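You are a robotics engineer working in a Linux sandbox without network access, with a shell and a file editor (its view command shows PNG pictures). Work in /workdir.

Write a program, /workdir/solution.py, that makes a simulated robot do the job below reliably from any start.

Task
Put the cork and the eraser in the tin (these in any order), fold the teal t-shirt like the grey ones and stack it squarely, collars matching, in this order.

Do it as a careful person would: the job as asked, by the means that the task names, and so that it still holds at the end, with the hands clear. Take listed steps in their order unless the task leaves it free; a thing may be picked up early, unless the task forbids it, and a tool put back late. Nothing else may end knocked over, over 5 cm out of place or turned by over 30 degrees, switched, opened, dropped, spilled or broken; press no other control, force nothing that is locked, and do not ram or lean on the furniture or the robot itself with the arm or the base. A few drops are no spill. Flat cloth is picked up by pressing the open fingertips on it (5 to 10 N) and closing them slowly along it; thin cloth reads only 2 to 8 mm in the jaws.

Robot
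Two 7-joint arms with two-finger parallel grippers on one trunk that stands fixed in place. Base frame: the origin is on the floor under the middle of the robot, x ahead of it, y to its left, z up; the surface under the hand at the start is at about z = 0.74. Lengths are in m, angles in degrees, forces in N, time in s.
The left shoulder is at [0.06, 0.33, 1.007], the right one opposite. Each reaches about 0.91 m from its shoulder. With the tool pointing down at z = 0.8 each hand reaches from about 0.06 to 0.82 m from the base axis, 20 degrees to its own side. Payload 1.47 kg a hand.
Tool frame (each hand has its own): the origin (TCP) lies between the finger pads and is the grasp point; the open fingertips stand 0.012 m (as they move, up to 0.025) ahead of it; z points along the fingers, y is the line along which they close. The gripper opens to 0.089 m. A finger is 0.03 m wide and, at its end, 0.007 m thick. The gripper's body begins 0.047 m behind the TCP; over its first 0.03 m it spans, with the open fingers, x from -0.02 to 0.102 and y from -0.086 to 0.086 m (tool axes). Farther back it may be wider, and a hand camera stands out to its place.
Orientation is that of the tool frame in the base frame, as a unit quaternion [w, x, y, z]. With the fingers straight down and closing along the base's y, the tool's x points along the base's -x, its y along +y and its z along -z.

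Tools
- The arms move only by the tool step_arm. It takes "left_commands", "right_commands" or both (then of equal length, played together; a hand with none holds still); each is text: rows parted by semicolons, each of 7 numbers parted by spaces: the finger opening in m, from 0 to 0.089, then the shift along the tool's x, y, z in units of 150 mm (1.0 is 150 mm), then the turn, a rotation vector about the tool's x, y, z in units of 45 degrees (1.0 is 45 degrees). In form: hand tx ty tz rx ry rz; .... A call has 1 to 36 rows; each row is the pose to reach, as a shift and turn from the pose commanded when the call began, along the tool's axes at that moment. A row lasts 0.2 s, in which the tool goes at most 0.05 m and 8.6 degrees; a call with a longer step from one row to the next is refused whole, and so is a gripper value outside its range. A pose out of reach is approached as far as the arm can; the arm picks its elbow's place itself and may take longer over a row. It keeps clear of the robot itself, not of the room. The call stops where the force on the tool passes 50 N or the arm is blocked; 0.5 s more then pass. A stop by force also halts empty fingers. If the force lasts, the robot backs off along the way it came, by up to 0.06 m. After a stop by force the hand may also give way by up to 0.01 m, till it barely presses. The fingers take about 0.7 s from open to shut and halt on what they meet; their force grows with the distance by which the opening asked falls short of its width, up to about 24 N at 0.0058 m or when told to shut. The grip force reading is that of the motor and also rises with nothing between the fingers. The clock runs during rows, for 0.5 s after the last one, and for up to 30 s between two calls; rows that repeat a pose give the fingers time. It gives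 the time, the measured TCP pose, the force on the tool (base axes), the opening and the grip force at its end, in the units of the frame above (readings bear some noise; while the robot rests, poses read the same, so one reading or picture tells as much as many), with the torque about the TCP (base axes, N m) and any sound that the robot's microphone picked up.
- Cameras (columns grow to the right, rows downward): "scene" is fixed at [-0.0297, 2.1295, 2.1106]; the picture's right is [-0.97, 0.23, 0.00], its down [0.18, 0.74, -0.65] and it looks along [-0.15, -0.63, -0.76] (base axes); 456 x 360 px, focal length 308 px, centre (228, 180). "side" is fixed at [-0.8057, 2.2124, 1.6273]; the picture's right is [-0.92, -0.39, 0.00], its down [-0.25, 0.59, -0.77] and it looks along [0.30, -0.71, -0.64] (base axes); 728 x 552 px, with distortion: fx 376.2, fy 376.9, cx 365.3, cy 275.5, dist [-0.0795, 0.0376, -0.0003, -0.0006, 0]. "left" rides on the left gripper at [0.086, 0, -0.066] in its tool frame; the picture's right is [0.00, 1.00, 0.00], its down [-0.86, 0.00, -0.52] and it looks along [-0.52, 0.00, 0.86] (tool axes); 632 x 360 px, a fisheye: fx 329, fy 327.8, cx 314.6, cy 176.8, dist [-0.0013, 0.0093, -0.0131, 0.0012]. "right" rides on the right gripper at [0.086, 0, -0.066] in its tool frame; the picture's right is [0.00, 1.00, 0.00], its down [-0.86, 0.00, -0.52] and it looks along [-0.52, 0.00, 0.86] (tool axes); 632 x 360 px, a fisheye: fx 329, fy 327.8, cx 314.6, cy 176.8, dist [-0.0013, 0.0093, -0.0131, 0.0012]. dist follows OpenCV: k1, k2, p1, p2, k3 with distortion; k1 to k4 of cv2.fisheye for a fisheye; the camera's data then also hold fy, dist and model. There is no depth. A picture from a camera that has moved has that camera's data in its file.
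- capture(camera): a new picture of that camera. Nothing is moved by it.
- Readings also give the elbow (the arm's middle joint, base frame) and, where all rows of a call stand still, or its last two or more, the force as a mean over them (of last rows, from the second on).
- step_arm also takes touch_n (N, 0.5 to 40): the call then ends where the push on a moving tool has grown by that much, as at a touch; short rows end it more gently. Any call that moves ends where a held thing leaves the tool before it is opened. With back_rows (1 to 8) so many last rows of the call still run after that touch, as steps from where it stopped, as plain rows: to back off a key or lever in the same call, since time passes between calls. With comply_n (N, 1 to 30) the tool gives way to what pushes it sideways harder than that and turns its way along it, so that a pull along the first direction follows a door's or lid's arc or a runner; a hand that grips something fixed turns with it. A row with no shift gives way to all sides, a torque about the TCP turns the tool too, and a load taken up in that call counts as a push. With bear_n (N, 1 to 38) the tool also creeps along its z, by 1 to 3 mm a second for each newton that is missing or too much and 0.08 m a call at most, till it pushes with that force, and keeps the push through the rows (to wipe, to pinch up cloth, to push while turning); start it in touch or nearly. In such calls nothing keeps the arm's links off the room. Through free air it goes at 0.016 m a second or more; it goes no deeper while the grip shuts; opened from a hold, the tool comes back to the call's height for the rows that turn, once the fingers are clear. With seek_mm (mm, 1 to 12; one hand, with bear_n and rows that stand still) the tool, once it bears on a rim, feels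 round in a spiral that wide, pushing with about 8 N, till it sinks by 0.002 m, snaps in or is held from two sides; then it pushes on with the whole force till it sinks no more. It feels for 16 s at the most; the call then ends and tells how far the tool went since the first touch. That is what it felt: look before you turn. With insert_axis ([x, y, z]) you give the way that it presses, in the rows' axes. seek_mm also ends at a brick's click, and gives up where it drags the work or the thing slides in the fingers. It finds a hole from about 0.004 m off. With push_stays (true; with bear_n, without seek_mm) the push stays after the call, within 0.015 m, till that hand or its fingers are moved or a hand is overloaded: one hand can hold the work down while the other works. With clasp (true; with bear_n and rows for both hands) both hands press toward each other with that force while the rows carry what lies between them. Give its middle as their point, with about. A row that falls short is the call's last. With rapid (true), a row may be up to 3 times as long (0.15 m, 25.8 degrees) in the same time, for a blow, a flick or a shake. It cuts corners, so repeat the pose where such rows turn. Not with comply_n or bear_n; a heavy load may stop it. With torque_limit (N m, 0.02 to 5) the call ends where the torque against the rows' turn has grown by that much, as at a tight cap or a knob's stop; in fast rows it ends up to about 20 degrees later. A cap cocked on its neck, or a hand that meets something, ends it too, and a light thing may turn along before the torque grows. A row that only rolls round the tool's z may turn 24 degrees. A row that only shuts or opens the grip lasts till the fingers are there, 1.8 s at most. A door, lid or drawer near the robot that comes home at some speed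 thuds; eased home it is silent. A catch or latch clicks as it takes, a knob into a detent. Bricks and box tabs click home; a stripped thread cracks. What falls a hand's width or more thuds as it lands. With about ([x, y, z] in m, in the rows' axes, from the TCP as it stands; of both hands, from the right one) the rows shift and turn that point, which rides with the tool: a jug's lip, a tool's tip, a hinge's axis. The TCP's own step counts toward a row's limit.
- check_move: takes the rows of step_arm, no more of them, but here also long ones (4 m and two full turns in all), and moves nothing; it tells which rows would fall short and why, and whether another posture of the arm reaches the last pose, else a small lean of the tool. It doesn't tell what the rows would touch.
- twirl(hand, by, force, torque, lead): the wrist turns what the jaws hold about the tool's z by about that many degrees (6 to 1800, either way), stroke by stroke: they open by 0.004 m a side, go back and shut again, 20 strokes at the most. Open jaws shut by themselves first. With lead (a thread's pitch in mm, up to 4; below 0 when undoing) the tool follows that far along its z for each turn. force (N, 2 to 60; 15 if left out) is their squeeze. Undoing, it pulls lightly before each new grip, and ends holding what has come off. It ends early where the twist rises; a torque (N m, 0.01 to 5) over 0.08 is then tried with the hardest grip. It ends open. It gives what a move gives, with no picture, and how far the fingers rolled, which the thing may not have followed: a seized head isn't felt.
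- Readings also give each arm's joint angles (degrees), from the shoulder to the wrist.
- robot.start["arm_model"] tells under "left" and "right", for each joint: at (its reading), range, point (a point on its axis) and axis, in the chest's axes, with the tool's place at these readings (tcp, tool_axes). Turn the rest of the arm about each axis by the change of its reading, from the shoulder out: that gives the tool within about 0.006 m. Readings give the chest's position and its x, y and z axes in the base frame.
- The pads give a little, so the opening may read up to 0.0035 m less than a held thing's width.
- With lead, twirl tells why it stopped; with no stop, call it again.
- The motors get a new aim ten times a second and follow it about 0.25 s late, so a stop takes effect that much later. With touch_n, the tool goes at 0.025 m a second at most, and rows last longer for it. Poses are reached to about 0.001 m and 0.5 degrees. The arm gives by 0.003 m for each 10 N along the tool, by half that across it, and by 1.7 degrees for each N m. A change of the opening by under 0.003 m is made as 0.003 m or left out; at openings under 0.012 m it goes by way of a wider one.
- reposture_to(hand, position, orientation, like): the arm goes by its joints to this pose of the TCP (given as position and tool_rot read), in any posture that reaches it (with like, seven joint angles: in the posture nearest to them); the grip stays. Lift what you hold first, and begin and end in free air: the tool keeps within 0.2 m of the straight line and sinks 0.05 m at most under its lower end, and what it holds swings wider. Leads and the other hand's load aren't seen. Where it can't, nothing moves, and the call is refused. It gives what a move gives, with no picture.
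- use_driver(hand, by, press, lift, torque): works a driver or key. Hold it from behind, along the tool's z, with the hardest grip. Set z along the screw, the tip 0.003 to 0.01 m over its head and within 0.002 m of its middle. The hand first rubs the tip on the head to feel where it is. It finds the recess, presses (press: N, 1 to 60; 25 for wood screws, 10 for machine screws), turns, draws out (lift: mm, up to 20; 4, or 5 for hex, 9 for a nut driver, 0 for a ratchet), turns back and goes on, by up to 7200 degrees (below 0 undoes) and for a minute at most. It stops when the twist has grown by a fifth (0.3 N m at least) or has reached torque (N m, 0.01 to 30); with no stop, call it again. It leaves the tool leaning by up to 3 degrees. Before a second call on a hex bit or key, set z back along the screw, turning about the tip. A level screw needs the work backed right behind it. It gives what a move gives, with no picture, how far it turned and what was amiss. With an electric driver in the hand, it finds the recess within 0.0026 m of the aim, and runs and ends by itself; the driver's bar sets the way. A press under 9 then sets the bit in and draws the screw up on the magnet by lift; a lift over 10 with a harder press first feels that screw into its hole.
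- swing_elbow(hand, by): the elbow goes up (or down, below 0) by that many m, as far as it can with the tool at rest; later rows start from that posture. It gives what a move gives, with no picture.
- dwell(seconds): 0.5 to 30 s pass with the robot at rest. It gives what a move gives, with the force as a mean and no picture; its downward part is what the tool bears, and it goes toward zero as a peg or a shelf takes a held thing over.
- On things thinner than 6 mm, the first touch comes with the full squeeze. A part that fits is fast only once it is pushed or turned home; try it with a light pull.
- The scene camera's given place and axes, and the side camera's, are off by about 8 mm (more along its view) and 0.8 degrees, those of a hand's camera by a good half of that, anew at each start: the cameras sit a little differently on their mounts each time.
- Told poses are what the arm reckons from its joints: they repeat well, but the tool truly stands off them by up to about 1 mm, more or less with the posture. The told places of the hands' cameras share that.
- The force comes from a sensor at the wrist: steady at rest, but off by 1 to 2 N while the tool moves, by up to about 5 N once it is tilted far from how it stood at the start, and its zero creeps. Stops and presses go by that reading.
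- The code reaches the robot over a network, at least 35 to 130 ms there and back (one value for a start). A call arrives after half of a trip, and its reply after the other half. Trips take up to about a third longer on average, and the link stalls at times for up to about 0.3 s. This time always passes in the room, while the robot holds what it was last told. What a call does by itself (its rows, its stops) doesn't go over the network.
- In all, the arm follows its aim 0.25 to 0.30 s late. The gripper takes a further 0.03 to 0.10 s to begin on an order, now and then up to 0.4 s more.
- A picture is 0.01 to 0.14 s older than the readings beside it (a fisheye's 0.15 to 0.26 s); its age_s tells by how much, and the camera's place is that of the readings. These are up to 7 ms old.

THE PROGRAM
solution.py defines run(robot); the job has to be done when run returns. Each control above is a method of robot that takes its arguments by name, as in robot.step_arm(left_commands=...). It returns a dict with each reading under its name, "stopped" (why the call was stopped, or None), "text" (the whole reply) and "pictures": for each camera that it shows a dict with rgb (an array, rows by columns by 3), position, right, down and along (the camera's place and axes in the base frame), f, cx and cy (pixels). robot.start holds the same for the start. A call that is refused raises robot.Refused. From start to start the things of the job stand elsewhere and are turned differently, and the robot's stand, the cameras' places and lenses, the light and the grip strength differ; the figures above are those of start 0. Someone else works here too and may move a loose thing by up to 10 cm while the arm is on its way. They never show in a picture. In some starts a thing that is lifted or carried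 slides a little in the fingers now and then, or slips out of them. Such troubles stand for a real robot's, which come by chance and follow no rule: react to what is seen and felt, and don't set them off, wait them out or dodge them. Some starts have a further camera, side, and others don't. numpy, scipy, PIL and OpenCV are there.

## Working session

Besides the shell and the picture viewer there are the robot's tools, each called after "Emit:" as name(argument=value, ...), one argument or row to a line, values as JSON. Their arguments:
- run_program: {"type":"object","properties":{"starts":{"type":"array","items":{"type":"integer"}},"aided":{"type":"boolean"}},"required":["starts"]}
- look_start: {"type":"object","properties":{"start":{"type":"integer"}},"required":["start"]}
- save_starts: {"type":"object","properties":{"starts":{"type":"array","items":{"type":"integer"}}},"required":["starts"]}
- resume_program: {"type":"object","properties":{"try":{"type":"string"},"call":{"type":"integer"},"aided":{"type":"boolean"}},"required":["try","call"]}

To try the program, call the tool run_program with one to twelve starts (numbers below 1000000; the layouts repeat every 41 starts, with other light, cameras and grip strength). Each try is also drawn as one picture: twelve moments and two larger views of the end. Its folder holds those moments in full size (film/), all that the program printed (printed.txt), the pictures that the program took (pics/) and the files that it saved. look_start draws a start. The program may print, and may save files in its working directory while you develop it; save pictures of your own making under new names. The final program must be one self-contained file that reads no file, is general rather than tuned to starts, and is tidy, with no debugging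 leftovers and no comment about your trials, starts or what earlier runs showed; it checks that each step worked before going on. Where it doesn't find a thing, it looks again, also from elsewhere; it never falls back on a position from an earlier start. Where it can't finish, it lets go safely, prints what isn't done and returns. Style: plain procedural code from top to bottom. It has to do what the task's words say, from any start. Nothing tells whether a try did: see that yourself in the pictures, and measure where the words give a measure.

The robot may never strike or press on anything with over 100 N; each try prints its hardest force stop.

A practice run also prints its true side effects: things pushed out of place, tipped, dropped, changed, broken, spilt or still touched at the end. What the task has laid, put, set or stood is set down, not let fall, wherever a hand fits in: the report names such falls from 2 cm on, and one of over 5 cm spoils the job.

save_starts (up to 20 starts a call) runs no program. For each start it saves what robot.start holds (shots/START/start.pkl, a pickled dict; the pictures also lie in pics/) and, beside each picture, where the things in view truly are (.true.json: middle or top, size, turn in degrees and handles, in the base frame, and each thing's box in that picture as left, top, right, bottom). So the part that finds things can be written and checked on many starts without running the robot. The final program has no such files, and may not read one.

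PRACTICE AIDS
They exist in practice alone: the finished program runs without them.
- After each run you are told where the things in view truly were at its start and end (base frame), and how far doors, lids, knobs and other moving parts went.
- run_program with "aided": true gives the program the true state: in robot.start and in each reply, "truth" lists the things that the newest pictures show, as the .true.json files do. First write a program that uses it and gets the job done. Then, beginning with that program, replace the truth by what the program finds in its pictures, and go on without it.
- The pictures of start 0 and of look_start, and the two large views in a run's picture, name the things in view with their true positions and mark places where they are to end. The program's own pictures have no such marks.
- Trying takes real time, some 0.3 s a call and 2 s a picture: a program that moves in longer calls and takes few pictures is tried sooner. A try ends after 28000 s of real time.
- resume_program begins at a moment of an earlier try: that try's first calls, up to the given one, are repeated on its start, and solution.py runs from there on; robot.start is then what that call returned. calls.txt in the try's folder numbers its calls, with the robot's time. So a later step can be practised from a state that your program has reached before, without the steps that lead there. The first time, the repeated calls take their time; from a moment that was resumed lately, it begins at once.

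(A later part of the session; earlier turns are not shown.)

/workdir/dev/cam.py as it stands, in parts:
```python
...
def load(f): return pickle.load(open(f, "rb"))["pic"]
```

```bash
cd /workdir && ls && ls dev runs && cat dev/lib.py
```

```text
__pycache__
dev
pics
runs
shots
solution.py
start0
dev:
cam.py
e1.py
e2.py
e3.py
f2.py
fold1.py
kin.py
lib.py
log.txt
m.jpg
m_a.png
m_b.png
m_c.png
mk.sh
mont.py
r2.py
r3.py
r4.py
summ.py
t_kin.py
tv.py
z.jpg

runs:
002_start1
005_start0
006_start0
007_start0
008_start0
008_start2
008_start5
008_start8
009_start0
010_start0
011_start0
import numpy as np
import cv2
from scipy.spatial.transform import Rotation

HANDS = ("left", "right")
OPEN = 0.089
S = {"wall": -0.5, "table": 0.7405}
LOG = open("log.txt", "w", buffering=1)
def log(*a): print(*a, file=LOG)
np.set_printoptions(precision=4, suppress=True, linewidth=200)

def note(reply):
    S["last"] = reply
    for h in HANDS:
        if h + "_position" in reply:
            w, x, y, z = reply[h + "_tool_rot"]
            S[h] = dict(S.get(h, {}), p=np.array(reply[h + "_position"], float), R=Rotation.from_quat([x, y, z, w]).as_matrix(),
                    width=reply[h + "_gripper_width"], force=np.array(reply[h + "_force"], float), q=np.array(reply[h + "_joint angles"], float))
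    for line in reply["text"].split("\n"):
        if any(k in line for k in ("leant", "sound", "heard", "out of reach", "keeps clear", "short by")): log("!!", line)
    return reply

def begin(robot):
    note(robot.start)
    S["model"] = robot.start.get("arm_model") or MODEL
    for h in HANDS:
        S[h]["grip"] = OPEN if S[h]["width"] > 0.085 else (0.0 if robot.start[h+"_grasp_force"] > 4 else S[h]["width"])

def rot(axis, deg):
    return Rotation.from_euler(axis, deg, degrees=True).as_matrix()

def down(yaw=0.0, pitch=0.0, roll=0.0):
    return rot("z", yaw) @ np.diag([-1.0, 1.0, -1.0]) @ rot("y", pitch) @ rot("x", roll)

def tip_ahead(g):
    return float(np.interp(g, [0, 0.02, 0.04, 0.06, 0.089], [0.0245, 0.025, 0.0238, 0.021, 0.012]))

def tcp(tip, R, g=0.0):
    return np.asarray(tip, float) - R[:, 2] * tip_ahead(g)

def tipof(h):
    return S[h]["p"] + S[h]["R"][:, 2] * tip_ahead(S[h]["width"])

# ---- kinematics
CHEST = np.array([0.0, 0.0, 1.007])
def forward(h, q):
    m = S["model"][h]
    n = len(q)
    R, t, points, axes = np.tile(np.eye(3), (n, 1, 1)), np.tile(CHEST, (n, 1)), [], []
    for i in range(7):
        a, p = np.array(m["axis"][i]), np.array(m["point"][i])
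        a = a / np.linalg.norm(a)
        points.append(R @ p + t); axes.append(R @ a)
        K = np.cross(np.eye(3), a)
        th = np.radians(q[:, i] - m["at"][i])[:, None, None]
        Rn = R @ (np.eye(3) + np.sin(th) * K + (1 - np.cos(th)) * (K @ K))
        t = points[-1] - Rn @ p
        R = Rn
    return R @ np.array(m["tcp"]) + t, R @ np.array(m["tool_axes"]).T, np.stack(points, 1), np.stack(axes, 1)

def solve(h, q, p, R, steps):
    for i in range(steps + 1):
        pos, axes3, points, axes = forward(h, q)
        e = np.hstack([p - pos, Rotation.from_matrix(R @ axes3.transpose(0, 2, 1)).as_rotvec()])
        if i == steps:
            return q, np.linalg.norm(e[:, :3], axis=1) + 0.1 * np.linalg.norm(e[:, 3:], axis=1)
        J = np.concatenate([np.cross(axes, pos[:, None] - points), axes], 2)
        dq = np.degrees(J @ np.linalg.solve(J.transpose(0, 2, 1) @ J + 2e-4 * np.eye(6), e[..., None]))[..., 0]
        q = q + dq / np.maximum(1, np.abs(dq).max(1, keepdims=True) / 25)

def balls(h, q):
    pos, R, P, A = forward(h, q)
    out = A[:, 3] * (1 if h == "left" else -1)
    fore = P[:, 4] - P[:, 3]
    bulge = P[:, 3] + 0.10 * out
    waist = P[:, 4] + 0.18 * A[:, 4] * np.sign(-(A[:, 4] * fore).sum(1, keepdims=True))
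    side = A[:, 5] * (1 if h == "left" else -1)
    items = [(P[:, 0], 0.06), ((P[:, 0] + P[:, 2]) / 2, 0.055), (P[:, 2], 0.05), (P[:, 3], 0.05), (bulge, 0.052),
             (0.6 * bulge + 0.4 * waist + 0.025 * out, 0.052), (waist, 0.05), ((waist + P[:, 4]) / 2, 0.05), (P[:, 4], 0.05),
             (P[:, 4] + 0.05 * side, 0.045), (P[:, 4] - 0.03 * side, 0.045), (P[:, 6] - 0.1 * R[:, :, 2], 0.05), (P[:, 6], 0.045),
             (pos - 0.08 * R[:, :, 2] + 0.04 * R[:, :, 1], 0.035), (pos - 0.08 * R[:, :, 2] - 0.04 * R[:, :, 1], 0.035),
             (pos + R @ np.array([0.086, 0, -0.066]), 0.02)]
    return np.stack([c for c, r in items], 1), np.array([r for c, r in items])

def margins(h, q):
    c, r = balls(h, q)
    lim = np.array(S["model"][h]["range"])
    return (c[:, :, 1] - r).min(1) - S["wall"], np.minimum(q - lim[:, 0], lim[:, 1] - q).min(1)

def postures(h, p, R):
    sh = np.array(S["model"][h]["point"][0])
    az = np.degrees(np.arctan2(p[1] - sh[1], p[0] - sh[0])) * (1 if h == "right" else -1)
    q = np.array([[az + d, 25, -d, 100, 0, 70, j] for d in np.arange(-45, 111, 15.0) for j in (-110, 10, 130)])
    q, err = solve(h, q, p, R, 30)
    q = (q + 180) % 360 - 180
    q[:, 3] %= 360
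    q = q[(err < 0.001)]
    keep = []
    for c in q:
        if all(np.abs(c - k).max() > 5 for k in keep): keep.append(c)
    return np.array(keep).reshape(-1, 7)

def follow(h, q, rows):
    """Joint paths that the rows give from the postures q, and the worst miss."""
    track, miss = [], np.zeros(len(q))
    for p, R, g in rows:
        q, err = solve(h, q, p, R, 3)
        track.append(q); miss = np.maximum(miss, err)
    return np.stack(track, 1), miss

def rate(h, track, miss):
    n, k = track.shape[:2]
    wall, lim = (m.reshape(n, k).min(1) for m in margins(h, track.reshape(-1, 7)))
    elbow = forward(h, track.reshape(-1, 7))[2][:, 3, 2].reshape(n, k).min(1)
    return wall, lim, miss, elbow

def choose(h, rows):
    q = postures(h, rows[0][0], rows[0][1])
    if not len(q):
        return None, None, -1e3
    track, miss = follow(h, q, rows)
    wall, lim, miss, elbow = rate(h, track, miss)
    f = np.linspace(0, 1, 10)[1:, None]
    way = np.array([margins(h, S[h]["q"] + f * (c - S[h]["q"]))[0].min() for c in q])
    score = (40 * np.minimum(wall - 0.045, 0) + 40 * np.minimum(way - min(0.02, margins(h, S[h]['q'][None])[0][0]), 0) + np.minimum(lim - 8, 0) / 8 - 400 * np.maximum(miss - 0.001, 0)
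             + 1.0 * elbow - 0.1 * np.abs(q[:, 4]) / 90 - 0.03 * np.abs(q - S[h]["q"]).max(1) / 90)
    i = score.argmax()
    log("choose", h, "wall %.3f way %.3f lim %.0f miss %.4f" % (wall[i], way[i], lim[i], miss[i]), np.round(q[i]), np.round(track[i, -1]))
    return q[i], track[i], score[i] - elbow[i]

def go_to(robot, h, rows):
    """Go to the first row's pose in the posture that suits all rows."""
    q, track, score = choose(h, rows)
    p, R, g = rows[0]
    x, y, z, w = Rotation.from_matrix(R).as_quat()
    r = note(robot.reposture_to(hand=h, position=[float(v) for v in p], orientation=[float(v) for v in (w, x, y, z)], like=[float(v) for v in q]))
    log("repostured", h, S[h]["q"], "dev %.1f" % np.abs(S[h]["q"] - q).max(), r["stopped"] or "")
    return track

def rowtext(h, poses):
    p0, R0 = S[h]["p"], S[h]["R"]
    out = []
    for p, R, g in poses:
        t = R0.T @ (p - p0) / 0.15
        r = Rotation.from_matrix(R0.T @ R).as_rotvec(degrees=True) / 45
        out.append(" ".join("%.5f" % v for v in (g, *t, *r)))
    return "; ".join(out)

def play(robot, rows, **kw):
    n = len(next(iter(rows.values())))
    size = int(np.ceil(n / np.ceil(n / 36)))
    if "right" in rows:
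        track, miss = follow("right", S["right"]["q"][None], rows["right"])
        wall, lim, miss, _ = rate("right", track, miss)
        if wall[0] < 0.02 or lim[0] < 2: log("WARN right wall %.3f lim %.0f" % (wall[0], lim[0]))
    for i in range(0, n, size):
        args = {h + "_commands": rowtext(h, r[i:i + size]) for h, r in rows.items()}
        reply = note(robot.step_arm(**args, **kw))
        for h, r in rows.items():
            S[h]["grip"] = r[i:i + size][-1][2]
        if reply["stopped"]:
            log("stopped:", reply["stopped"][:110])
            return False
        miss = max(np.linalg.norm(S[h]["p"] - r[i:i + size][-1][0]) for h, r in rows.items())
        if miss > 0.009 and not kw:
            log("fell short by", miss)
            return False
    return True

def path(ways, step=0.04, turn=7.0, hold=0, start=None):
    n = len(next(iter(ways.values())))
    cur = start or {h: (S[h]["p"], S[h]["R"], S[h]["grip"]) for h in ways}
    rows = {h: [] for h in ways}
    for i in range(n):
        nxt = {}
        k = 1
        for h in ways:
            w = tuple(ways[h][i]) + (None,) * (3 - len(ways[h][i]))
            p, R, g = (c if v is None else v for v, c in zip(w, cur[h]))
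            p = np.array(p, float)
            nxt[h] = (p, R, g)
            ang = np.degrees(Rotation.from_matrix(cur[h][1].T @ R).magnitude())
            k = max(k, int(np.ceil(np.linalg.norm(p - cur[h][0]) / step)), int(np.ceil(ang / turn)))
        for h in ways:
            (p0, R0, g0), (p1, R1, g1) = cur[h], nxt[h]
            rv = Rotation.from_matrix(R0.T @ R1).as_rotvec()
            for j in range(1, k + 1):
                f = j / k
                rows[h].append((p0 + f * (p1 - p0), R0 @ Rotation.from_rotvec(f * rv).as_matrix(), g0 + f * (g1 - g0)))
        cur = nxt
    for h in ways:
        rows[h] += [rows[h][-1]] * hold
    return rows

def move(robot, ways, step=0.04, turn=7.0, hold=0, **kw):
    return play(robot, path(ways, step, turn, hold), **kw)

def through(h, poses):
    first = (np.array(poses[0][0], float), poses[0][1], 0.0)
    return [first] + (path({h: [p[:2] for p in poses[1:]]}, 0.05, 10, start={h: first})[h] if len(poses) > 1 else [])

def status(tag):
    r = S["last"]
    log(tag, "t=%.1f" % r["time_s"], *["| %s p=%s F=%s w=%.4f g=%.1f" % (h[0], np.round(S[h]["p"], 4), np.round(S[h]["force"], 1), S[h]["width"], r[h + "_grasp_force"]) for h in HANDS])

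def snap(robot, cam, name=None):
    r = robot.capture(camera=cam)
    pic = r["pictures"][cam]
    S["truth"] = r.get("truth")
    if name:
        import pickle
        pickle.dump(dict(pic=pic, p=S.get(cam, {}).get("p"), R=S.get(cam, {}).get("R"), truth=r.get("truth")), open(name + ".pkl", "wb"))
    return pic

def truth(name, t=None):
    t = t or S["truth"]
    t = t["things"] if isinstance(t, dict) else t
    return [x for x in t if x["name"].startswith(name)]

def which(robot, table):
    p = robot.start["left_position"]
    return min(table, key=lambda k: np.linalg.norm(np.array(STARTS[k]) - p))

STARTS = {0: [0.4303, 0.1707, 1.0022], 1: [0.3717, 0.1242, 1.0753], 2: [0.4709, 0.1329, 1.0605], 3: [0.3831, 0.0794, 1.0628], 4: [0.4859, 0.258, 0.9926], 5: [0.4346, 0.1572, 1.0542], 6: [0.4501, 0.1083, 1.001], 7: [0.4259, 0.1804, 1.0407], 8: [0.4536, 0.092, 1.0138], 9: [0.421, 0.1924, 1.0722], 10: [0.4378, 0.151, 1.0185], 11: [0.4362, 0.1548, 1.0715], 12: [0.4289, 0.1759, 1.0104], 13: [0.4297, 0.1723, 1.019], 14: [0.421, 0.1927, 1.0821], 15: [0.4321, 0.1655, 0.9973], 16: [0.4482, 0.1147, 1.0114], 17: [0.4259, 0.1798, 1.0152], 18: [0.5551, 0.2074, 0.9807], 19: [0.3815, 0.0895, 1.0802], 20: [0.4342, 0.1597, 1.0391], 21: [0.4484, 0.1148, 1.0511], 22: [0.3826, 0.0838, 1.067], 23: [0.4407, 0.1423, 1.0592], 24: [0.557, 0.2305, 0.9842], 25: [0.4385, 0.1475, 1.0172], 26: [0.4179, 0.1989, 1.0818], 27: [0.4356, 0.1573, 0.9901], 28: [0.437, 0.1523, 1.0666], 29: [0.4372, 0.1519, 1.0355], 30: [0.4398, 0.1427, 1.0199], 31: [0.4188, 0.1964, 1.0354], 32: [0.4879, 0.1405, 0.9766], 33: [0.4308, 0.1688, 1.0018], 34: [0.4318, 0.1656, 0.999], 35: [0.3893, 0.0415, 1.0546], 36: [0.4318, 0.1662, 1.0518], 37: [0.3748, 0.1142, 1.079], 38: [0.4384, 0.1476, 1.0311], 39: [0.4324, 0.1652, 0.9928],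 40: [0.4449, 0.1282, 1.0287], 41: [0.5554, 0.2275, 0.9749], 42: [0.4707, 0.2513, 0.9748], 43: [0.4369, 0.1516, 0.9986], 82: [0.5951, 0.2318, 0.9743]}
MODEL = {'left': {'at': [39.0, -14.44, -14.28, 125.71, -3.79, 68.32, -153.43], 'range': [[-175.0, 175.0], [-116.0, 118.0], [-175.0, 175.0], [-3.0, 181.0], [-175.0, 175.0], [-95.0, 178.0], [-175.0, 175.0]], 'point': [[0.06, 0.33, 0.0], [0.06, 0.33, 0.0], [0.0032, 0.376, 0.2837], [0.0496, 0.355, 0.2964], [0.3622, 0.2045, 0.2419], [0.3622, 0.2045, 0.2419], [0.4302, 0.1705, 0.145]], 'axis': [[0.0, 0.0, -1.0], [0.6293, 0.7771, 0.0], [0.1938, -0.157, -0.9684], [0.4243, 0.9034, -0.0615], [-0.8313, 0.4156, 0.369], [0.4471, 0.8945, 0.0], [-0.0004, 0.0002, 1.0]], 'slides': [False, False, False, False, False, False, False], 'tcp': [0.4303, 0.1705, -0.0048], 'tool_axes': [[-1.0, -0.0002, -0.0004], [-0.0002, 1.0, -0.0002], [0.0004, -0.0002, -1.0]]}, 'right': {'at': [58.85, -22.05, -31.62, 120.69, -11.6, 78.52, -148.58], 'range': [[-175.0, 175.0], [-116.0, 118.0], [-175.0, 175.0], [-3.0, 181.0], [-175.0, 175.0], [-95.0, 178.0], [-175.0, 175.0]], 'point': [[0.06, -0.33, 0.0], [0.06, -0.33, 0.0], [0.0031, -0.4242, 0.2716], [0.0481, -0.4029, 0.2883], [0.3554, -0.2331, 0.2949], [0.3554, -0.2331, 0.2949], [0.4203, -0.1934, 0.198]], 'axis': [[0.0, 0.0, 1.0], [-0.8559, 0.5172, 0.0], [-0.1942, -0.3214, 0.9268], [-0.4775, 0.8563, 0.1968], [0.836, 0.5117, -0.1981], [-0.5221, 0.8529, -0.0003], [0.001, 0.0003, -1.0]], 'slides': [False, False, False, False, False, False, False], 'tcp': [0.4204, -0.1933, 0.0482], 'tool_axes': [[-1.0, -0.0009, -0.001], [-0.0009, 1.0, 0.0003], [0.001, 0.0003, -1.0]]}}
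```

```bash
cd /workdir && cat dev/f2.py && cat dev/r2.py dev/r3.py dev/r4.py dev/t_kin.py dev/mk.sh
```

```text
UP = np.array([0, 0, 1.0])
def P3(xy, z): return np.array([xy[0], xy[1], S["table"] + z])

def leaned(h, tip, R, axis=None, reach=0.625):
    """R, tipped (about axis) just so far that the arm reaches the tip."""
    sh = CHEST + S["model"][h]["point"][0]
    out = (tip - sh) * [1, 1, 0]; out /= np.linalg.norm(out)
    best = np.cross(out, UP)
    axis = best if axis is None else np.array(axis, float) * np.sign(np.dot(axis, best))
    for a in range(0, 70):
        Q = Rotation.from_rotvec(axis * a, degrees=True).as_matrix() @ R
        z = Q[:, 2]; j7 = tip - z * 0.272
        d = sh - j7; along = d @ z
        if np.hypot(np.linalg.norm(d - along * z) - 0.076, along) < reach:
            break
    return Q

def carry(robot, h, c, height, yaw, goal, floor, gyaw):
    grab = max(0.004, height - 0.02)
    t0, t1 = P3(c, grab), P3(goal, grab + floor)
    R0, R1 = down(yaw), down(gyaw)
    R1 = leaned(h, t1 + 0.03 * UP, R1, R1[:, 1])
    R0 = R0 @ down(gyaw).T @ R1
    go_to(robot, h, through(h, [(tcp(t0 + 0.15 * UP, R0), R0), (tcp(t0, R0), R0), (tcp(t1 + 0.05 * UP, R1), R1)]))
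    move(robot, {h: [(tcp(t0 + 0.06 * UP, R0, 0.06), R0, 0.06), (tcp(t0, R0, 0.025),)]}, step=0.03)
    move(robot, {h: [(None, None, 0.0)]}); status("grasp")
    move(robot, {h: [(tcp(t0 + 0.05 * UP, R0),), (tcp(t1 + 0.05 * UP, R1), R1), (tcp(t1 + 0.008 * UP, R1),)]})
    move(robot, {h: [(tcp(t1 - 0.008 * UP, R1),)]}, step=0.004, touch_n=2); status("set")
    move(robot, {h: [(None, None, S[h]["width"] + 0.016)]})
    move(robot, {h: [(S[h]["p"] + 0.03 * UP,), (S[h]["p"] + 0.15 * UP,)]})

def pinch(robot, spec, force=6.0, rows=8, z=0.006):
    """spec: hand -> (tip xy, R, opening, shift of the centre while closing)"""
    move(robot, {h: [(tcp(P3(c, 0.05 + z), R, g), R, g), (tcp(P3(c, z), R, g),)] for h, (c, R, g, d) in spec.items()}, hold=1)
    play(robot, {h: [(S[h]["p"], S[h]["R"], spec[h][2])] * 6 for h in spec}, bear_n=force)
    status("pressed")
    out = {}
    for h, (c, R, g, d) in spec.items():
        p0 = S[h]["p"]; d = np.array([*d, 0.0])
        out[h] = [(p0 + d * f, S[h]["R"], g * (1 - f)) for f in list(np.linspace(0, 1, rows + 1)[1:]) + [1, 1]]
    play(robot, out, bear_n=force)
    status("pinched")

def arc(h, t0, t1, R0, R1, n, hmul=0.8):
    half = np.linalg.norm((t1 - t0)[:2]) / 2
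    rv = Rotation.from_matrix(R1 @ R0.T).as_rotvec()
    rows = []
    for f in np.linspace(0, 1, n + 1)[1:]:
        u = (1 - np.cos(np.pi * f)) / 2
        hgt = half * hmul * (0.5 * (1 - abs(2 * u - 1)) + 0.5 * np.sin(np.pi * f))
        R = Rotation.from_rotvec(rv * max(0, (f - 0.3) / 0.7)).as_matrix() @ R0
        rows.append((tcp(t0 + u * (t1 - t0) + hgt * UP, R), R, 0.0))
    return rows

def park(robot, h):
    s = 1 if h == "left" else -1
    go_to(robot, h, through(h, [([0.35, S["cy"] + s * 0.25, 1.0], down(0))]))

def look(robot, h, xy, name, z=0.42):
    R = down(0, 20)
    cam = np.array([0.086, 0, -0.066]); ray = R @ np.array([-0.62, 0, 0.78])
    p = P3(xy, 0) - ray * z / -ray[2] - R @ cam
    go_to(robot, h, through(h, [(p, R)]))
    move(robot, {h: [(None, None, OPEN)]})
    snap(robot, h, name)
    for t in truth("teal") if S["truth"] else []: log(name, t.get("own_corners"), t.get("neck"), t.get("lies_open"), t.get("top_z"), t.get("corners"))

def fold_side(robot, s, hem, cuff, fl, roll=20):
    far, near = ("left", "right") if s > 0 else ("right", "left")
    g = 0.034; R = rot("x", -4 * s) @ down(0)
    spec = {near: (hem + [0.02, s * (0.004 - g / 2)], R, g, (0, -s * g / 2)), far: (cuff + [-0.014, s * (0.001 - g / 2)], R, g, (0, -s * g / 2))}
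    plan = {}
    for h, (c, R, g, d) in spec.items():
        t0 = P3(c + d, 0.003); t1 = P3([t0[0], 2 * fl - t0[1] + s * 0.008], 0.014)
        R1 = leaned(h, t1 - [0, s * 0.035, 0], rot("x", s * (roll if h == near else 0)) @ down(0), [0, 1, 0])
        plan[h] = (t0, t1, R1)
    for h in (far, near):
        c, R, g, d = spec[h]; t0, t1, R1 = plan[h]
        go_to(robot, h, through(h, [(tcp(P3(c, 0.12), R), R), (tcp(t0, R), R)]) + arc(h, t0, t1, R, R1, 10))
    pinch(robot, spec)
    play(robot, {h: arc(h, tipof(h), plan[h][1], S[h]["R"], plan[h][2], 22) for h in spec}); status("over")
    move(robot, {h: [(None, None, 0.024)] for h in HANDS}, hold=1)
    move(robot, {h: [(S[h]["p"] + [0, -s * 0.035, 0.004],), (S[h]["p"] + [0, -s * 0.035, 0.12],)] for h in HANDS}, step=0.015)

def setup(robot):
    begin(robot)
    S["truth"] = T = robot.start["truth"]
    sh = truth("teal")[0]
    oc = np.array(sh["own_corners"])[:, :2]
    S["cy"] = oc[:2, 1].mean(); S["wall"] = S["cy"] - 0.575
    return oc

def tidy(robot, oc):
    cork, eraser, tin = truth("cork")[0], truth("eraser")[0], [t for t in truth("tin") if "top" in t][0]
    tc = np.array(tin["top"][:2]); ta = np.radians(tin["yaw"]); u = np.array([np.cos(ta), np.sin(ta)])
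    carry(robot, "right", cork["centre"], 0.035, 0, tc + 0.03 * u, 0.004, 0)
    ey = (eraser["yaw"] + 90) % 180 - 90
    move(robot, {"left": [([0.3, 0.42, 1.05],)]})
    carry(robot, "right", eraser["centre"], 0.016, ey, tc - 0.035 * u, 0.004, 0)

def fold_hem(robot, hx, cy, endx, w=0.065):
    g = 0.036
    spec = {}
    plan = {}
    for h, s in (("left", 1), ("right", -1)):
        R = rot("y", -4) @ down(-90 * s)
        spec[h] = (np.array([hx - 0.004 + g / 2, cy + s * w]), R, g, (g / 2, 0))
        t0 = P3(spec[h][0] + spec[h][3], 0.005); t1 = P3([endx - (g - 0.004), t0[1]], 0.028)
        plan[h] = (t0, t1, leaned(h, t1 + [0.035, 0, 0], down(-90 * s), [0, 1, 0]))
    for h in HANDS:
        c, R, g, d = spec[h]; t0, t1, R1 = plan[h]
        go_to(robot, h, through(h, [(tcp(P3(c, 0.12), R), R), (tcp(t0, R), R)]) + arc(h, t0, t1, R, R1, 10))
    pinch(robot, spec, z=0.014)
    snap(robot, "left"); snap(robot, "right")
    play(robot, {h: arc(h, tipof(h), plan[h][1], S[h]["R"], plan[h][2], 30) for h in spec}); status("over")
    move(robot, {h: [(None, None, 0.026)] for h in HANDS}, hold=1)
    move(robot, {h: [(S[h]["p"] + [0.035, 0, 0.004],), (S[h]["p"] + [0.035, 0, 0.12],)] for h in HANDS}, step=0.015)

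def aim(robot, h, eye, target, name=None, up=(0, 0, 1)):
    """camera at eye looking at target, fingers below the view"""
    a = np.array(target, float) - eye; a /= np.linalg.norm(a)
    best = None
    for sgn in (1, -1):
        r = np.cross(a, up) * sgn; r /= np.linalg.norm(r); d = np.cross(a, r)
        R = np.stack([r, d, a], 1) @ np.array([[0, 1, 0], [-0.856, 0, -0.517], [-0.517, 0, 0.856]])
        rows = through(h, [(eye - R @ [0.086, 0, -0.066], R)])
        if rows[0][0][2] < 0.80: continue
        sc = choose(h, rows)[2] + (0.01 if sgn == 1 else 0)
        if best is None or sc > best[0]: best = (sc, rows)
    go_to(robot, h, best[1])
    move(robot, {h: [(None, None, OPEN)]})
    return snap(robot, h, name)

def gap(ql, qr):
    a, ra = balls("left", ql); b, rb = balls("right", qr)
    d = np.linalg.norm(a[:, :, None] - b[:, None], axis=3) - ra[:, None] - rb[None]
    return d.reshape(len(d), -1).min(1)

def choose_pair(rows, verbose=True):
    opts = {}
    for h in HANDS:
        q = postures(h, rows[h][0][0], rows[h][0][1])
        track, miss = follow(h, q, rows[h])
        wall, lim, miss, elbow = rate(h, track, miss)
        score = 40 * np.minimum(wall - 0.035, 0) + np.minimum(lim - 8, 0) / 8 - 400 * np.maximum(miss - 0.001, 0) + 0.5 * elbow
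        opts[h] = [(score[i], track[i], wall[i], lim[i], miss[i]) for i in np.argsort(-score)[:8]]
    best = max(((l[0] + r[0] + 30 * min(gap(l[1], r[1]).min() - 0.04, 0), i, j) for i, l in enumerate(opts["left"]) for j, r in enumerate(opts["right"])))
    l, r = opts["left"][best[1]], opts["right"][best[2]]
    g = gap(l[1], r[1])
    log("pair gap %.3f at %d/%d wall %.3f lim %.0f %.0f miss %.4f %.4f" % (g.min(), g.argmin(), len(g), r[2], l[3], r[3], l[4], r[4]))
    if verbose: log(np.round(l[1][[0, -1]]), np.round(r[1][[0, -1]]), np.round(g, 3))
    return {"left": l[1], "right": r[1]}

def go_like(robot, h, p, R, q):
    x, y, z, w = Rotation.from_matrix(R).as_quat()
    r = note(robot.reposture_to(hand=h, position=[float(v) for v in p], orientation=[float(v) for v in (w, x, y, z)], like=[float(v) for v in q]))
    log("repostured", h, S[h]["q"], "dev %.1f" % np.abs(S[h]["q"] - q).max(), r["stopped"] or "")

def bar(mid, yaw, roll, span, splay):
    """poses of both hands that hold a bar along yaw, with its middle at mid; left hand at the near end"""
    B = rot("z", yaw) @ rot("x", -roll)
    out = {}
    for h, s in (("left", -1), ("right", 1)):
        R = B @ rot("y", -splay[h]) @ down(0 if s < 0 else -180)
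        out[h] = (tcp(np.array(mid) + B[:, 0] * s * span / 2, R), R, 0.0)
    return out

def bar_rows(keys, span, splay, step=0.03, turn=6):
    rows = {h: [] for h in HANDS}
    keys = np.array(keys, float)
    for a, b in zip(keys[:-1], keys[1:]):
        n = int(np.ceil(max(np.linalg.norm(b[:3] - a[:3]) / step, np.abs(b[3:] - a[3:]).max() / turn, 1)))
        for f in np.linspace(0, 1, n + 1)[1:]:
            k = a + f * (b - a)
            for h, pose in bar(k[:3], k[3], k[4], span, splay).items(): rows[h].append(pose)
    return rows

def stack_keys(mid, pile, pyaw, top, roll=60, depth=0.04, W=0.19):
    T = S["table"]; L = W - depth
    v = rot("z", pyaw)[:, 1]
    at = lambda u, z: [*(np.array([*pile, T + top + z]) + v * u), pyaw, roll]
    return [[*mid, T + 0.12, 0, 0], [*mid, T + 0.01, 0, 0], [mid[0], mid[1] + 0.02, T + 0.07, 0, 0], [mid[0] - 0.02, mid[1] + 0.04, T + L + 0.04, 0, 15],
            [pile[0] + 0.05, pile[1] + 0.17, T + top + L + 0.02, pyaw, roll - 10], at(-W / 2 + 0.03, L + 0.01), at(-W / 2 + 0.035, L - 0.03), at(-0.01, 0.07), at(W / 2 - depth, 0.015)]
def run(robot):
    oc = setup(robot)
    tidy(robot, oc)
    fold_side(robot, 1, oc[1], oc[2], S["cy"] + 0.092)
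    park(robot, "right"); look(robot, "left", [0.5, S["cy"]], "a"); park(robot, "left")
    fold_side(robot, -1, oc[0] + [0, 0.003], oc[3] + [0, 0.002], S["cy"] - 0.092)
    park(robot, "left"); look(robot, "right", [0.5, S["cy"]], "b")
def run(robot):
    begin(robot); S["cy"] = cy = 0.02; S["wall"] = cy - 0.575
    go_to(robot, "right", through("right", [([0.29, 0.02, 0.82], down(0, 5))])); snap(robot, "right")
    park(robot, "right")
    fold_hem(robot, 0.287, 0.02, 0.71)
    park(robot, "left"); look(robot, "right", [0.55, S["cy"]], "b")
    park(robot, "right")
    aim(robot, "left", np.array([0.55, 0.33, 0.88]), [0.6, 0.1, 0.75], "side")
def run(robot):
    begin(robot); S["cy"] = cy = 0.02; S["wall"] = cy - 0.575
    h = "right"; g = 0.05
    aim(robot, "left", np.array([0.42, 0.33, 0.92]), [0.55, 0.0, 0.86])
    R = rot("y", 5) @ down(-270); R1 = down(-90)
    c = np.array([0.513 - 0.004 + g / 2, 0.017])
    pile = np.array([0.426, -0.428]); top = 0.042
    hang = P3([0.66, 0.017], 0.25)
    over = P3(pile + [0.10, 0], top + 0.22)
    end = P3(pile + [-0.075, 0], top + 0.02)
    go_to(robot, h, through(h, [(tcp(P3(c, 0.12), R), R), (tcp(P3(c, 0), R), R), (tcp(hang, down(-270)), down(-270)), (tcp(hang - [0.1, 0.1, 0], down(-180)), down(-180)), (tcp(over, R1), R1), (tcp(end, R1), R1)]))
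    pinch(robot, {h: (c, R, g, (g / 2, 0))}, z=0.02)
    snap(robot, "left"); snap(robot, "right")
    t = tipof(h)
    move(robot, {h: [(tcp(t + [0.03, 0, 0.08], R), down(-270))]}, step=0.015); status("lift1")
    snap(robot, "left")
    move(robot, {h: [(tcp(hang - [0, 0, 0.06], R),), (tcp(hang, R),)]}, step=0.015); status("lift2")
    snap(robot, "left"); snap(robot, "right")
    move(robot, {h: [(tcp(hang - [0.1, 0.1, 0], R), down(-180))]}, step=0.015, turn=5); status("turn")
    snap(robot, "left")
    move(robot, {h: [(tcp(over, R), R1)]}, step=0.015, turn=5); status("over")
    aim(robot, "left", np.array([0.42, -0.1, 0.92]), [0.45, -0.43, 0.85])
    move(robot, {h: [(tcp(over - [0.01, 0, 0.05], R),), (tcp(over - [0.06, 0, 0.11], R),)]}, step=0.012); status("lay1")
    snap(robot, "left")
    move(robot, {h: [(tcp(end, R),)]}, step=0.012); status("lay2")
    snap(robot, "left")
    move(robot, {h: [(None, None, 0.03)]}, hold=1)
    move(robot, {h: [(S[h]["p"] + [-0.04, 0, 0.004],), (S[h]["p"] + [-0.04, 0, 0.12],)]}, step=0.012)
    snap(robot, "left")
    park(robot, "left")
    look(robot, "right", pile + [0, 0.05], "b", z=0.36)
exec(open('/workdir/dev/lib.py').read()); exec(open('/workdir/dev/f2.py').read())
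import time,sys,json,pickle
LOG=sys.stdout
S['model']=MODEL
for h in HANDS: S[h]={'q':np.array(MODEL[h]['at'])}
def lay(s):
    T=json.load(open(f'/workdir/shots/{s}/pics/000_scene.true.json'))['things']+json.load(open(f'/workdir/shots/{s}/pics/000_right.true.json'))['things']
    sh=truth('teal',T)[0]; p=max(truth('folded',T),key=lambda t:t['centre'][2])
    return np.array(sh['centre'][:2]),np.array(p['centre'][:2]),p['yaw']+90
if __name__=='__main__':
  for splay in ({'left':17,'right':0},{'left':25,'right':5},{'left':10,'right':-5}):
   for dx in (0,-0.15):
    print(splay,dx)
    for s in (0,7,11,15,17,30,35):
        c,p,y=lay(s); S['wall']=c[1]-0.575
        keys=stack_keys([c[0]+0.09+dx,c[1]-0.055],p,y,0.042)
        print(s,end=' '); choose_pair(bar_rows(keys,0.145,splay),False)
#!/bin/bash
cd /workdir; cat dev/lib.py "$@" > solution.py; python3 -m py_compile solution.py
```

View /workdir/start0/pics/000_right.png

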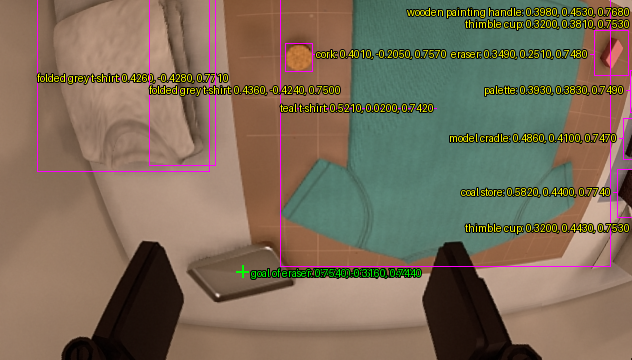

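```bash
cd /workdir && ls runs/010_start0 runs/010_start0/* | head -80; cat dev/cam.py dev/tv.py dev/mont.py; python3 - <<'E'
import json
T=json.load(open('shots/0/pics/000_right.true.json'))
for t in T['things']: print(t)
print([k for k in T])
E
```

```text
runs/010_start0/b.pkl
runs/010_start0/calls.txt
runs/010_start0/film.png
runs/010_start0/log.txt
runs/010_start0/printed.txt
runs/010_start0/side.pkl
runs/010_start0/solution.py

runs/010_start0:
b.pkl
calls.txt
film
film.png
log.txt
pics
printed.txt
side.pkl
solution.py

runs/010_start0/film:
00_0s.png
01_14s.png
02_26s.png
03_41s.png
04_56s.png
05_67s.png
06_73s.png
07_89s.png
08_103s.png
09_116s.png
10_130s.png
11_143s.png

runs/010_start0/pics:
054_right.json
054_right.png
056_right.json
056_right.png
067_left.json
067_left.png
068_right.json
068_right.png
078_right.json
078_right.png
082_left.json
082_left.png
import numpy as np, cv2, pickle
def project(pic, P):
    d = np.asarray(P, float) - pic["position"]
    x, y, z = d @ pic["right"], d @ pic["down"], d @ pic["along"]
    r = np.hypot(x, y) + 1e-12
    if pic.get("model") == "fisheye":
        th = np.arctan2(r, z); k = pic["dist"]; t2 = th * th
        s = th * (1 + t2 * (k[0] + t2 * (k[1] + t2 * (k[2] + t2 * k[3])))) / r
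        s = np.where(th < 1.3, s, 1e3)
        return np.stack([pic["cx"] + pic["f"] * s * x, pic["cy"] + pic["fy"] * s * y], -1)
    a, b = x / z, y / z
    if "dist" in pic:
        k = pic["dist"]; r2 = a * a + b * b; s = 1 + k[0] * r2 + k[1] * r2 * r2
        a, b = a * s, b * s
    return np.stack([pic["cx"] + pic["f"] * a, pic["cy"] + pic.get("fy", pic["f"]) * b], -1)
def rays(pic, uv):
    uv = np.asarray(uv, float)
    a, b = (uv[..., 0] - pic["cx"]) / pic["f"], (uv[..., 1] - pic["cy"]) / pic["fy"]
    rd = np.hypot(a, b) + 1e-12; th = rd.copy(); k = pic["dist"]
    for _ in range(6):
        t2 = th * th
        th = rd / (1 + t2 * (k[0] + t2 * (k[1] + t2 * (k[2] + t2 * k[3]))))
    s = np.sin(th) / rd
    return (a * s)[..., None] * pic["right"] + (b * s)[..., None] * pic["down"] + np.cos(th)[..., None] * pic["along"]
def onplane(pic, uv, z):
    d = rays(pic, uv)
    return pic["position"] + d * ((z - pic["position"][2]) / d[..., 2])[..., None]
def top(pic, z=0.742, x=(0.15, 0.9), y=(-0.65, 0.5), res=0.001):
    xs = np.arange(x[1], x[0], -res); ys = np.arange(y[1], y[0], -res)
    X, Y = np.meshgrid(xs, ys, indexing="ij")
    uv = project(pic, np.stack([X, Y, np.full_like(X, z)], -1)).astype(np.float32)
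    return cv2.remap(pic["rgb"], uv[..., 0], uv[..., 1], cv2.INTER_LINEAR)
def grid(im, x, y, res, step=0.05):
    im = im.copy()
    for v in np.arange(np.ceil(x[0] / step) * step, x[1], step):
        r = int(round((x[1] - v) / res)); im[r:r+1, ::6] = (255, 255, 0); cv2.putText(im, "%.2f" % v, (0, r), 0, 0.35, (255, 255, 0))
    for v in np.arange(np.ceil(y[0] / step) * step, y[1], step):
        c = int(round((y[1] - v) / res)); im[::6, c:c+1] = (255, 255, 0); cv2.putText(im, "%.2f" % v, (c, 10), 0, 0.35, (255, 255, 0))
    return im
def load(f): return pickle.load(open(f, "rb"))["pic"]
import sys; sys.path.insert(0,'/workdir/dev')
from cam import *
# usage: tv.py x0 x1 y0 y1 z res files...
x0,x1,y0,y1,z,res=map(float,sys.argv[1:7])
ims=[grid(top(load(f),z,(x0,x1),(y0,y1),res),(x0,x1),(y0,y1),res) for f in sys.argv[7:]]
cols=max(1,int(1900//ims[0].shape[1]))
cols=min(cols,len(ims))
while len(ims)%cols: ims.append(ims[0]*0)
im=np.vstack([np.hstack(ims[i:i+cols]) for i in range(0,len(ims),cols)])[:,:,::-1]
cv2.imwrite('/workdir/dev/z.jpg',cv2.convertScaleAbs(im,alpha=1.35))
import sys,glob,cv2,numpy as np,os
def mont(files,out,cols=3,scale=1.0):
    ims=[]
    for f in files:
        im=cv2.imread(f)
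        im=cv2.resize(im,(int(632*scale),int(360*scale)),interpolation=cv2.INTER_AREA if scale<1 else cv2.INTER_CUBIC)
        cv2.putText(im,os.path.basename(f)[:-4],(3,14),0,0.5,(0,255,255),1)
        ims.append(im)
    while len(ims)%cols: ims.append(np.zeros_like(ims[0]))
    cv2.imwrite(out,np.vstack([np.hstack(ims[i:i+cols]) for i in range(0,len(ims),cols)]))
if __name__=='__main__':
    d=sys.argv[1]
    fs=[f for f in sorted(glob.glob(d+'/pics/*.png')) if not os.path.basename(f).startswith('000')]
    cols=int(sys.argv[2]) if len(sys.argv)>2 else 3
    sc=float(sys.argv[3]) if len(sys.argv)>3 else 1
    a=int(sys.argv[4]) if len(sys.argv)>4 else 0
    b=int(sys.argv[5]) if len(sys.argv)>5 else None
    print(len(fs))
    mont(fs[a:b],'/workdir/dev/m.jpg',cols,sc)
{'name': 'cork', 'centre': [0.401, -0.205, 0.757], 'size': [0.028, 0.028, 0.035], 'yaw': -32.0, 'tilt': 0, 'foot_top_z': [0.74, 0.775], 'box': [285, 43, 312, 71]}
{'name': 'tin', 'top': [0.754, -0.316, 0.744], 'size': [0.162, 0.092], 'yaw': -68.0}
{'name': 'eraser', 'centre': [0.349, 0.251, 0.748], 'size': [0.044, 0.022, 0.016], 'yaw': 150.0, 'tilt': 0, 'foot_top_z': [0.74, 0.756], 'box': [594, 30, 628, 75]}
{'name': 'teal t-shirt', 'centre': [0.521, 0.02, 0.742], 'corners': [[0.289, 0.187, 0.742], [0.29, -0.146, 0.742], [0.636, -0.232, 0.743], [0.636, 0.273, 0.743]], 'top_z': 0.747, 'own_corners': [[0.29, -0.146, 0.742], [0.289, 0.187, 0.742], [0.636, 0.273, 0.743], [0.636, -0.232, 0.743]], 'lies_open': 1.0, 'neck': [0.724, 0.02, 0.742], 'box': [280, -46, 610, 266]}
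{'name': 'palette', 'centre': [0.393, 0.383, 0.749], 'size': [0.042, 0.052, 0.018], 'yaw': -90.0, 'tilt': 0, 'foot_top_z': [0.74, 0.758], 'box': [630, 70, 662, 112]}
{'name': 'thimble cup', 'centre': [0.32, 0.381, 0.753], 'size': [0.03, 0.029, 0.026], 'yaw': -90.0, 'tilt': 0, 'foot_top_z': [0.74, 0.766], 'box': [643, 38, 668, 68]}
{'name': 'model cradle', 'centre': [0.486, 0.41, 0.747], 'size': [0.054, 0.068, 0.014], 'yaw': -90.0, 'tilt': 0, 'foot_top_z': [0.74, 0.754], 'box': [623, 118, 655, 159]}
{'name': 'folded grey t-shirt', 'centre': [0.426, -0.428, 0.771], 'size': [0.189, 0.229, 0.021], 'yaw': -88.0, 'tilt': 0, 'foot_top_z': [0.761, 0.782], 'box': [37, -17, 209, 171]}
{'name': 'wooden painting handle', 'centre': [0.398, 0.453, 0.768], 'size': [0.034, 0.034, 0.057], 'yaw': -90.0, 'tilt': 0, 'foot_top_z': [0.74, 0.797], 'box': [653, 87, 681, 119]}
{'name': 'folded grey t-shirt', 'centre': [0.436, -0.424, 0.75], 'size': [0.189, 0.229, 0.021], 'yaw': -91.0, 'tilt': 0, 'foot_top_z': [0.738, 0.762], 'box': [149, -8, 215, 165]}
{'name': 'coal store', 'centre': [0.582, 0.44, 0.774], 'size': [0.049, 0.06, 0.069], 'yaw': -90.0, 'tilt': 0, 'foot_top_z': [0.74, 0.809], 'box': [617, 169, 654, 217]}
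{'name': 'thimble cup', 'centre': [0.32, 0.443, 0.753], 'size': [0.03, 0.029, 0.026], 'yaw': -90.0, 'tilt': 0, 'foot_top_z': [0.74, 0.766], 'box': [659, 48, 673, 71]}
['time_s', 'things']
```

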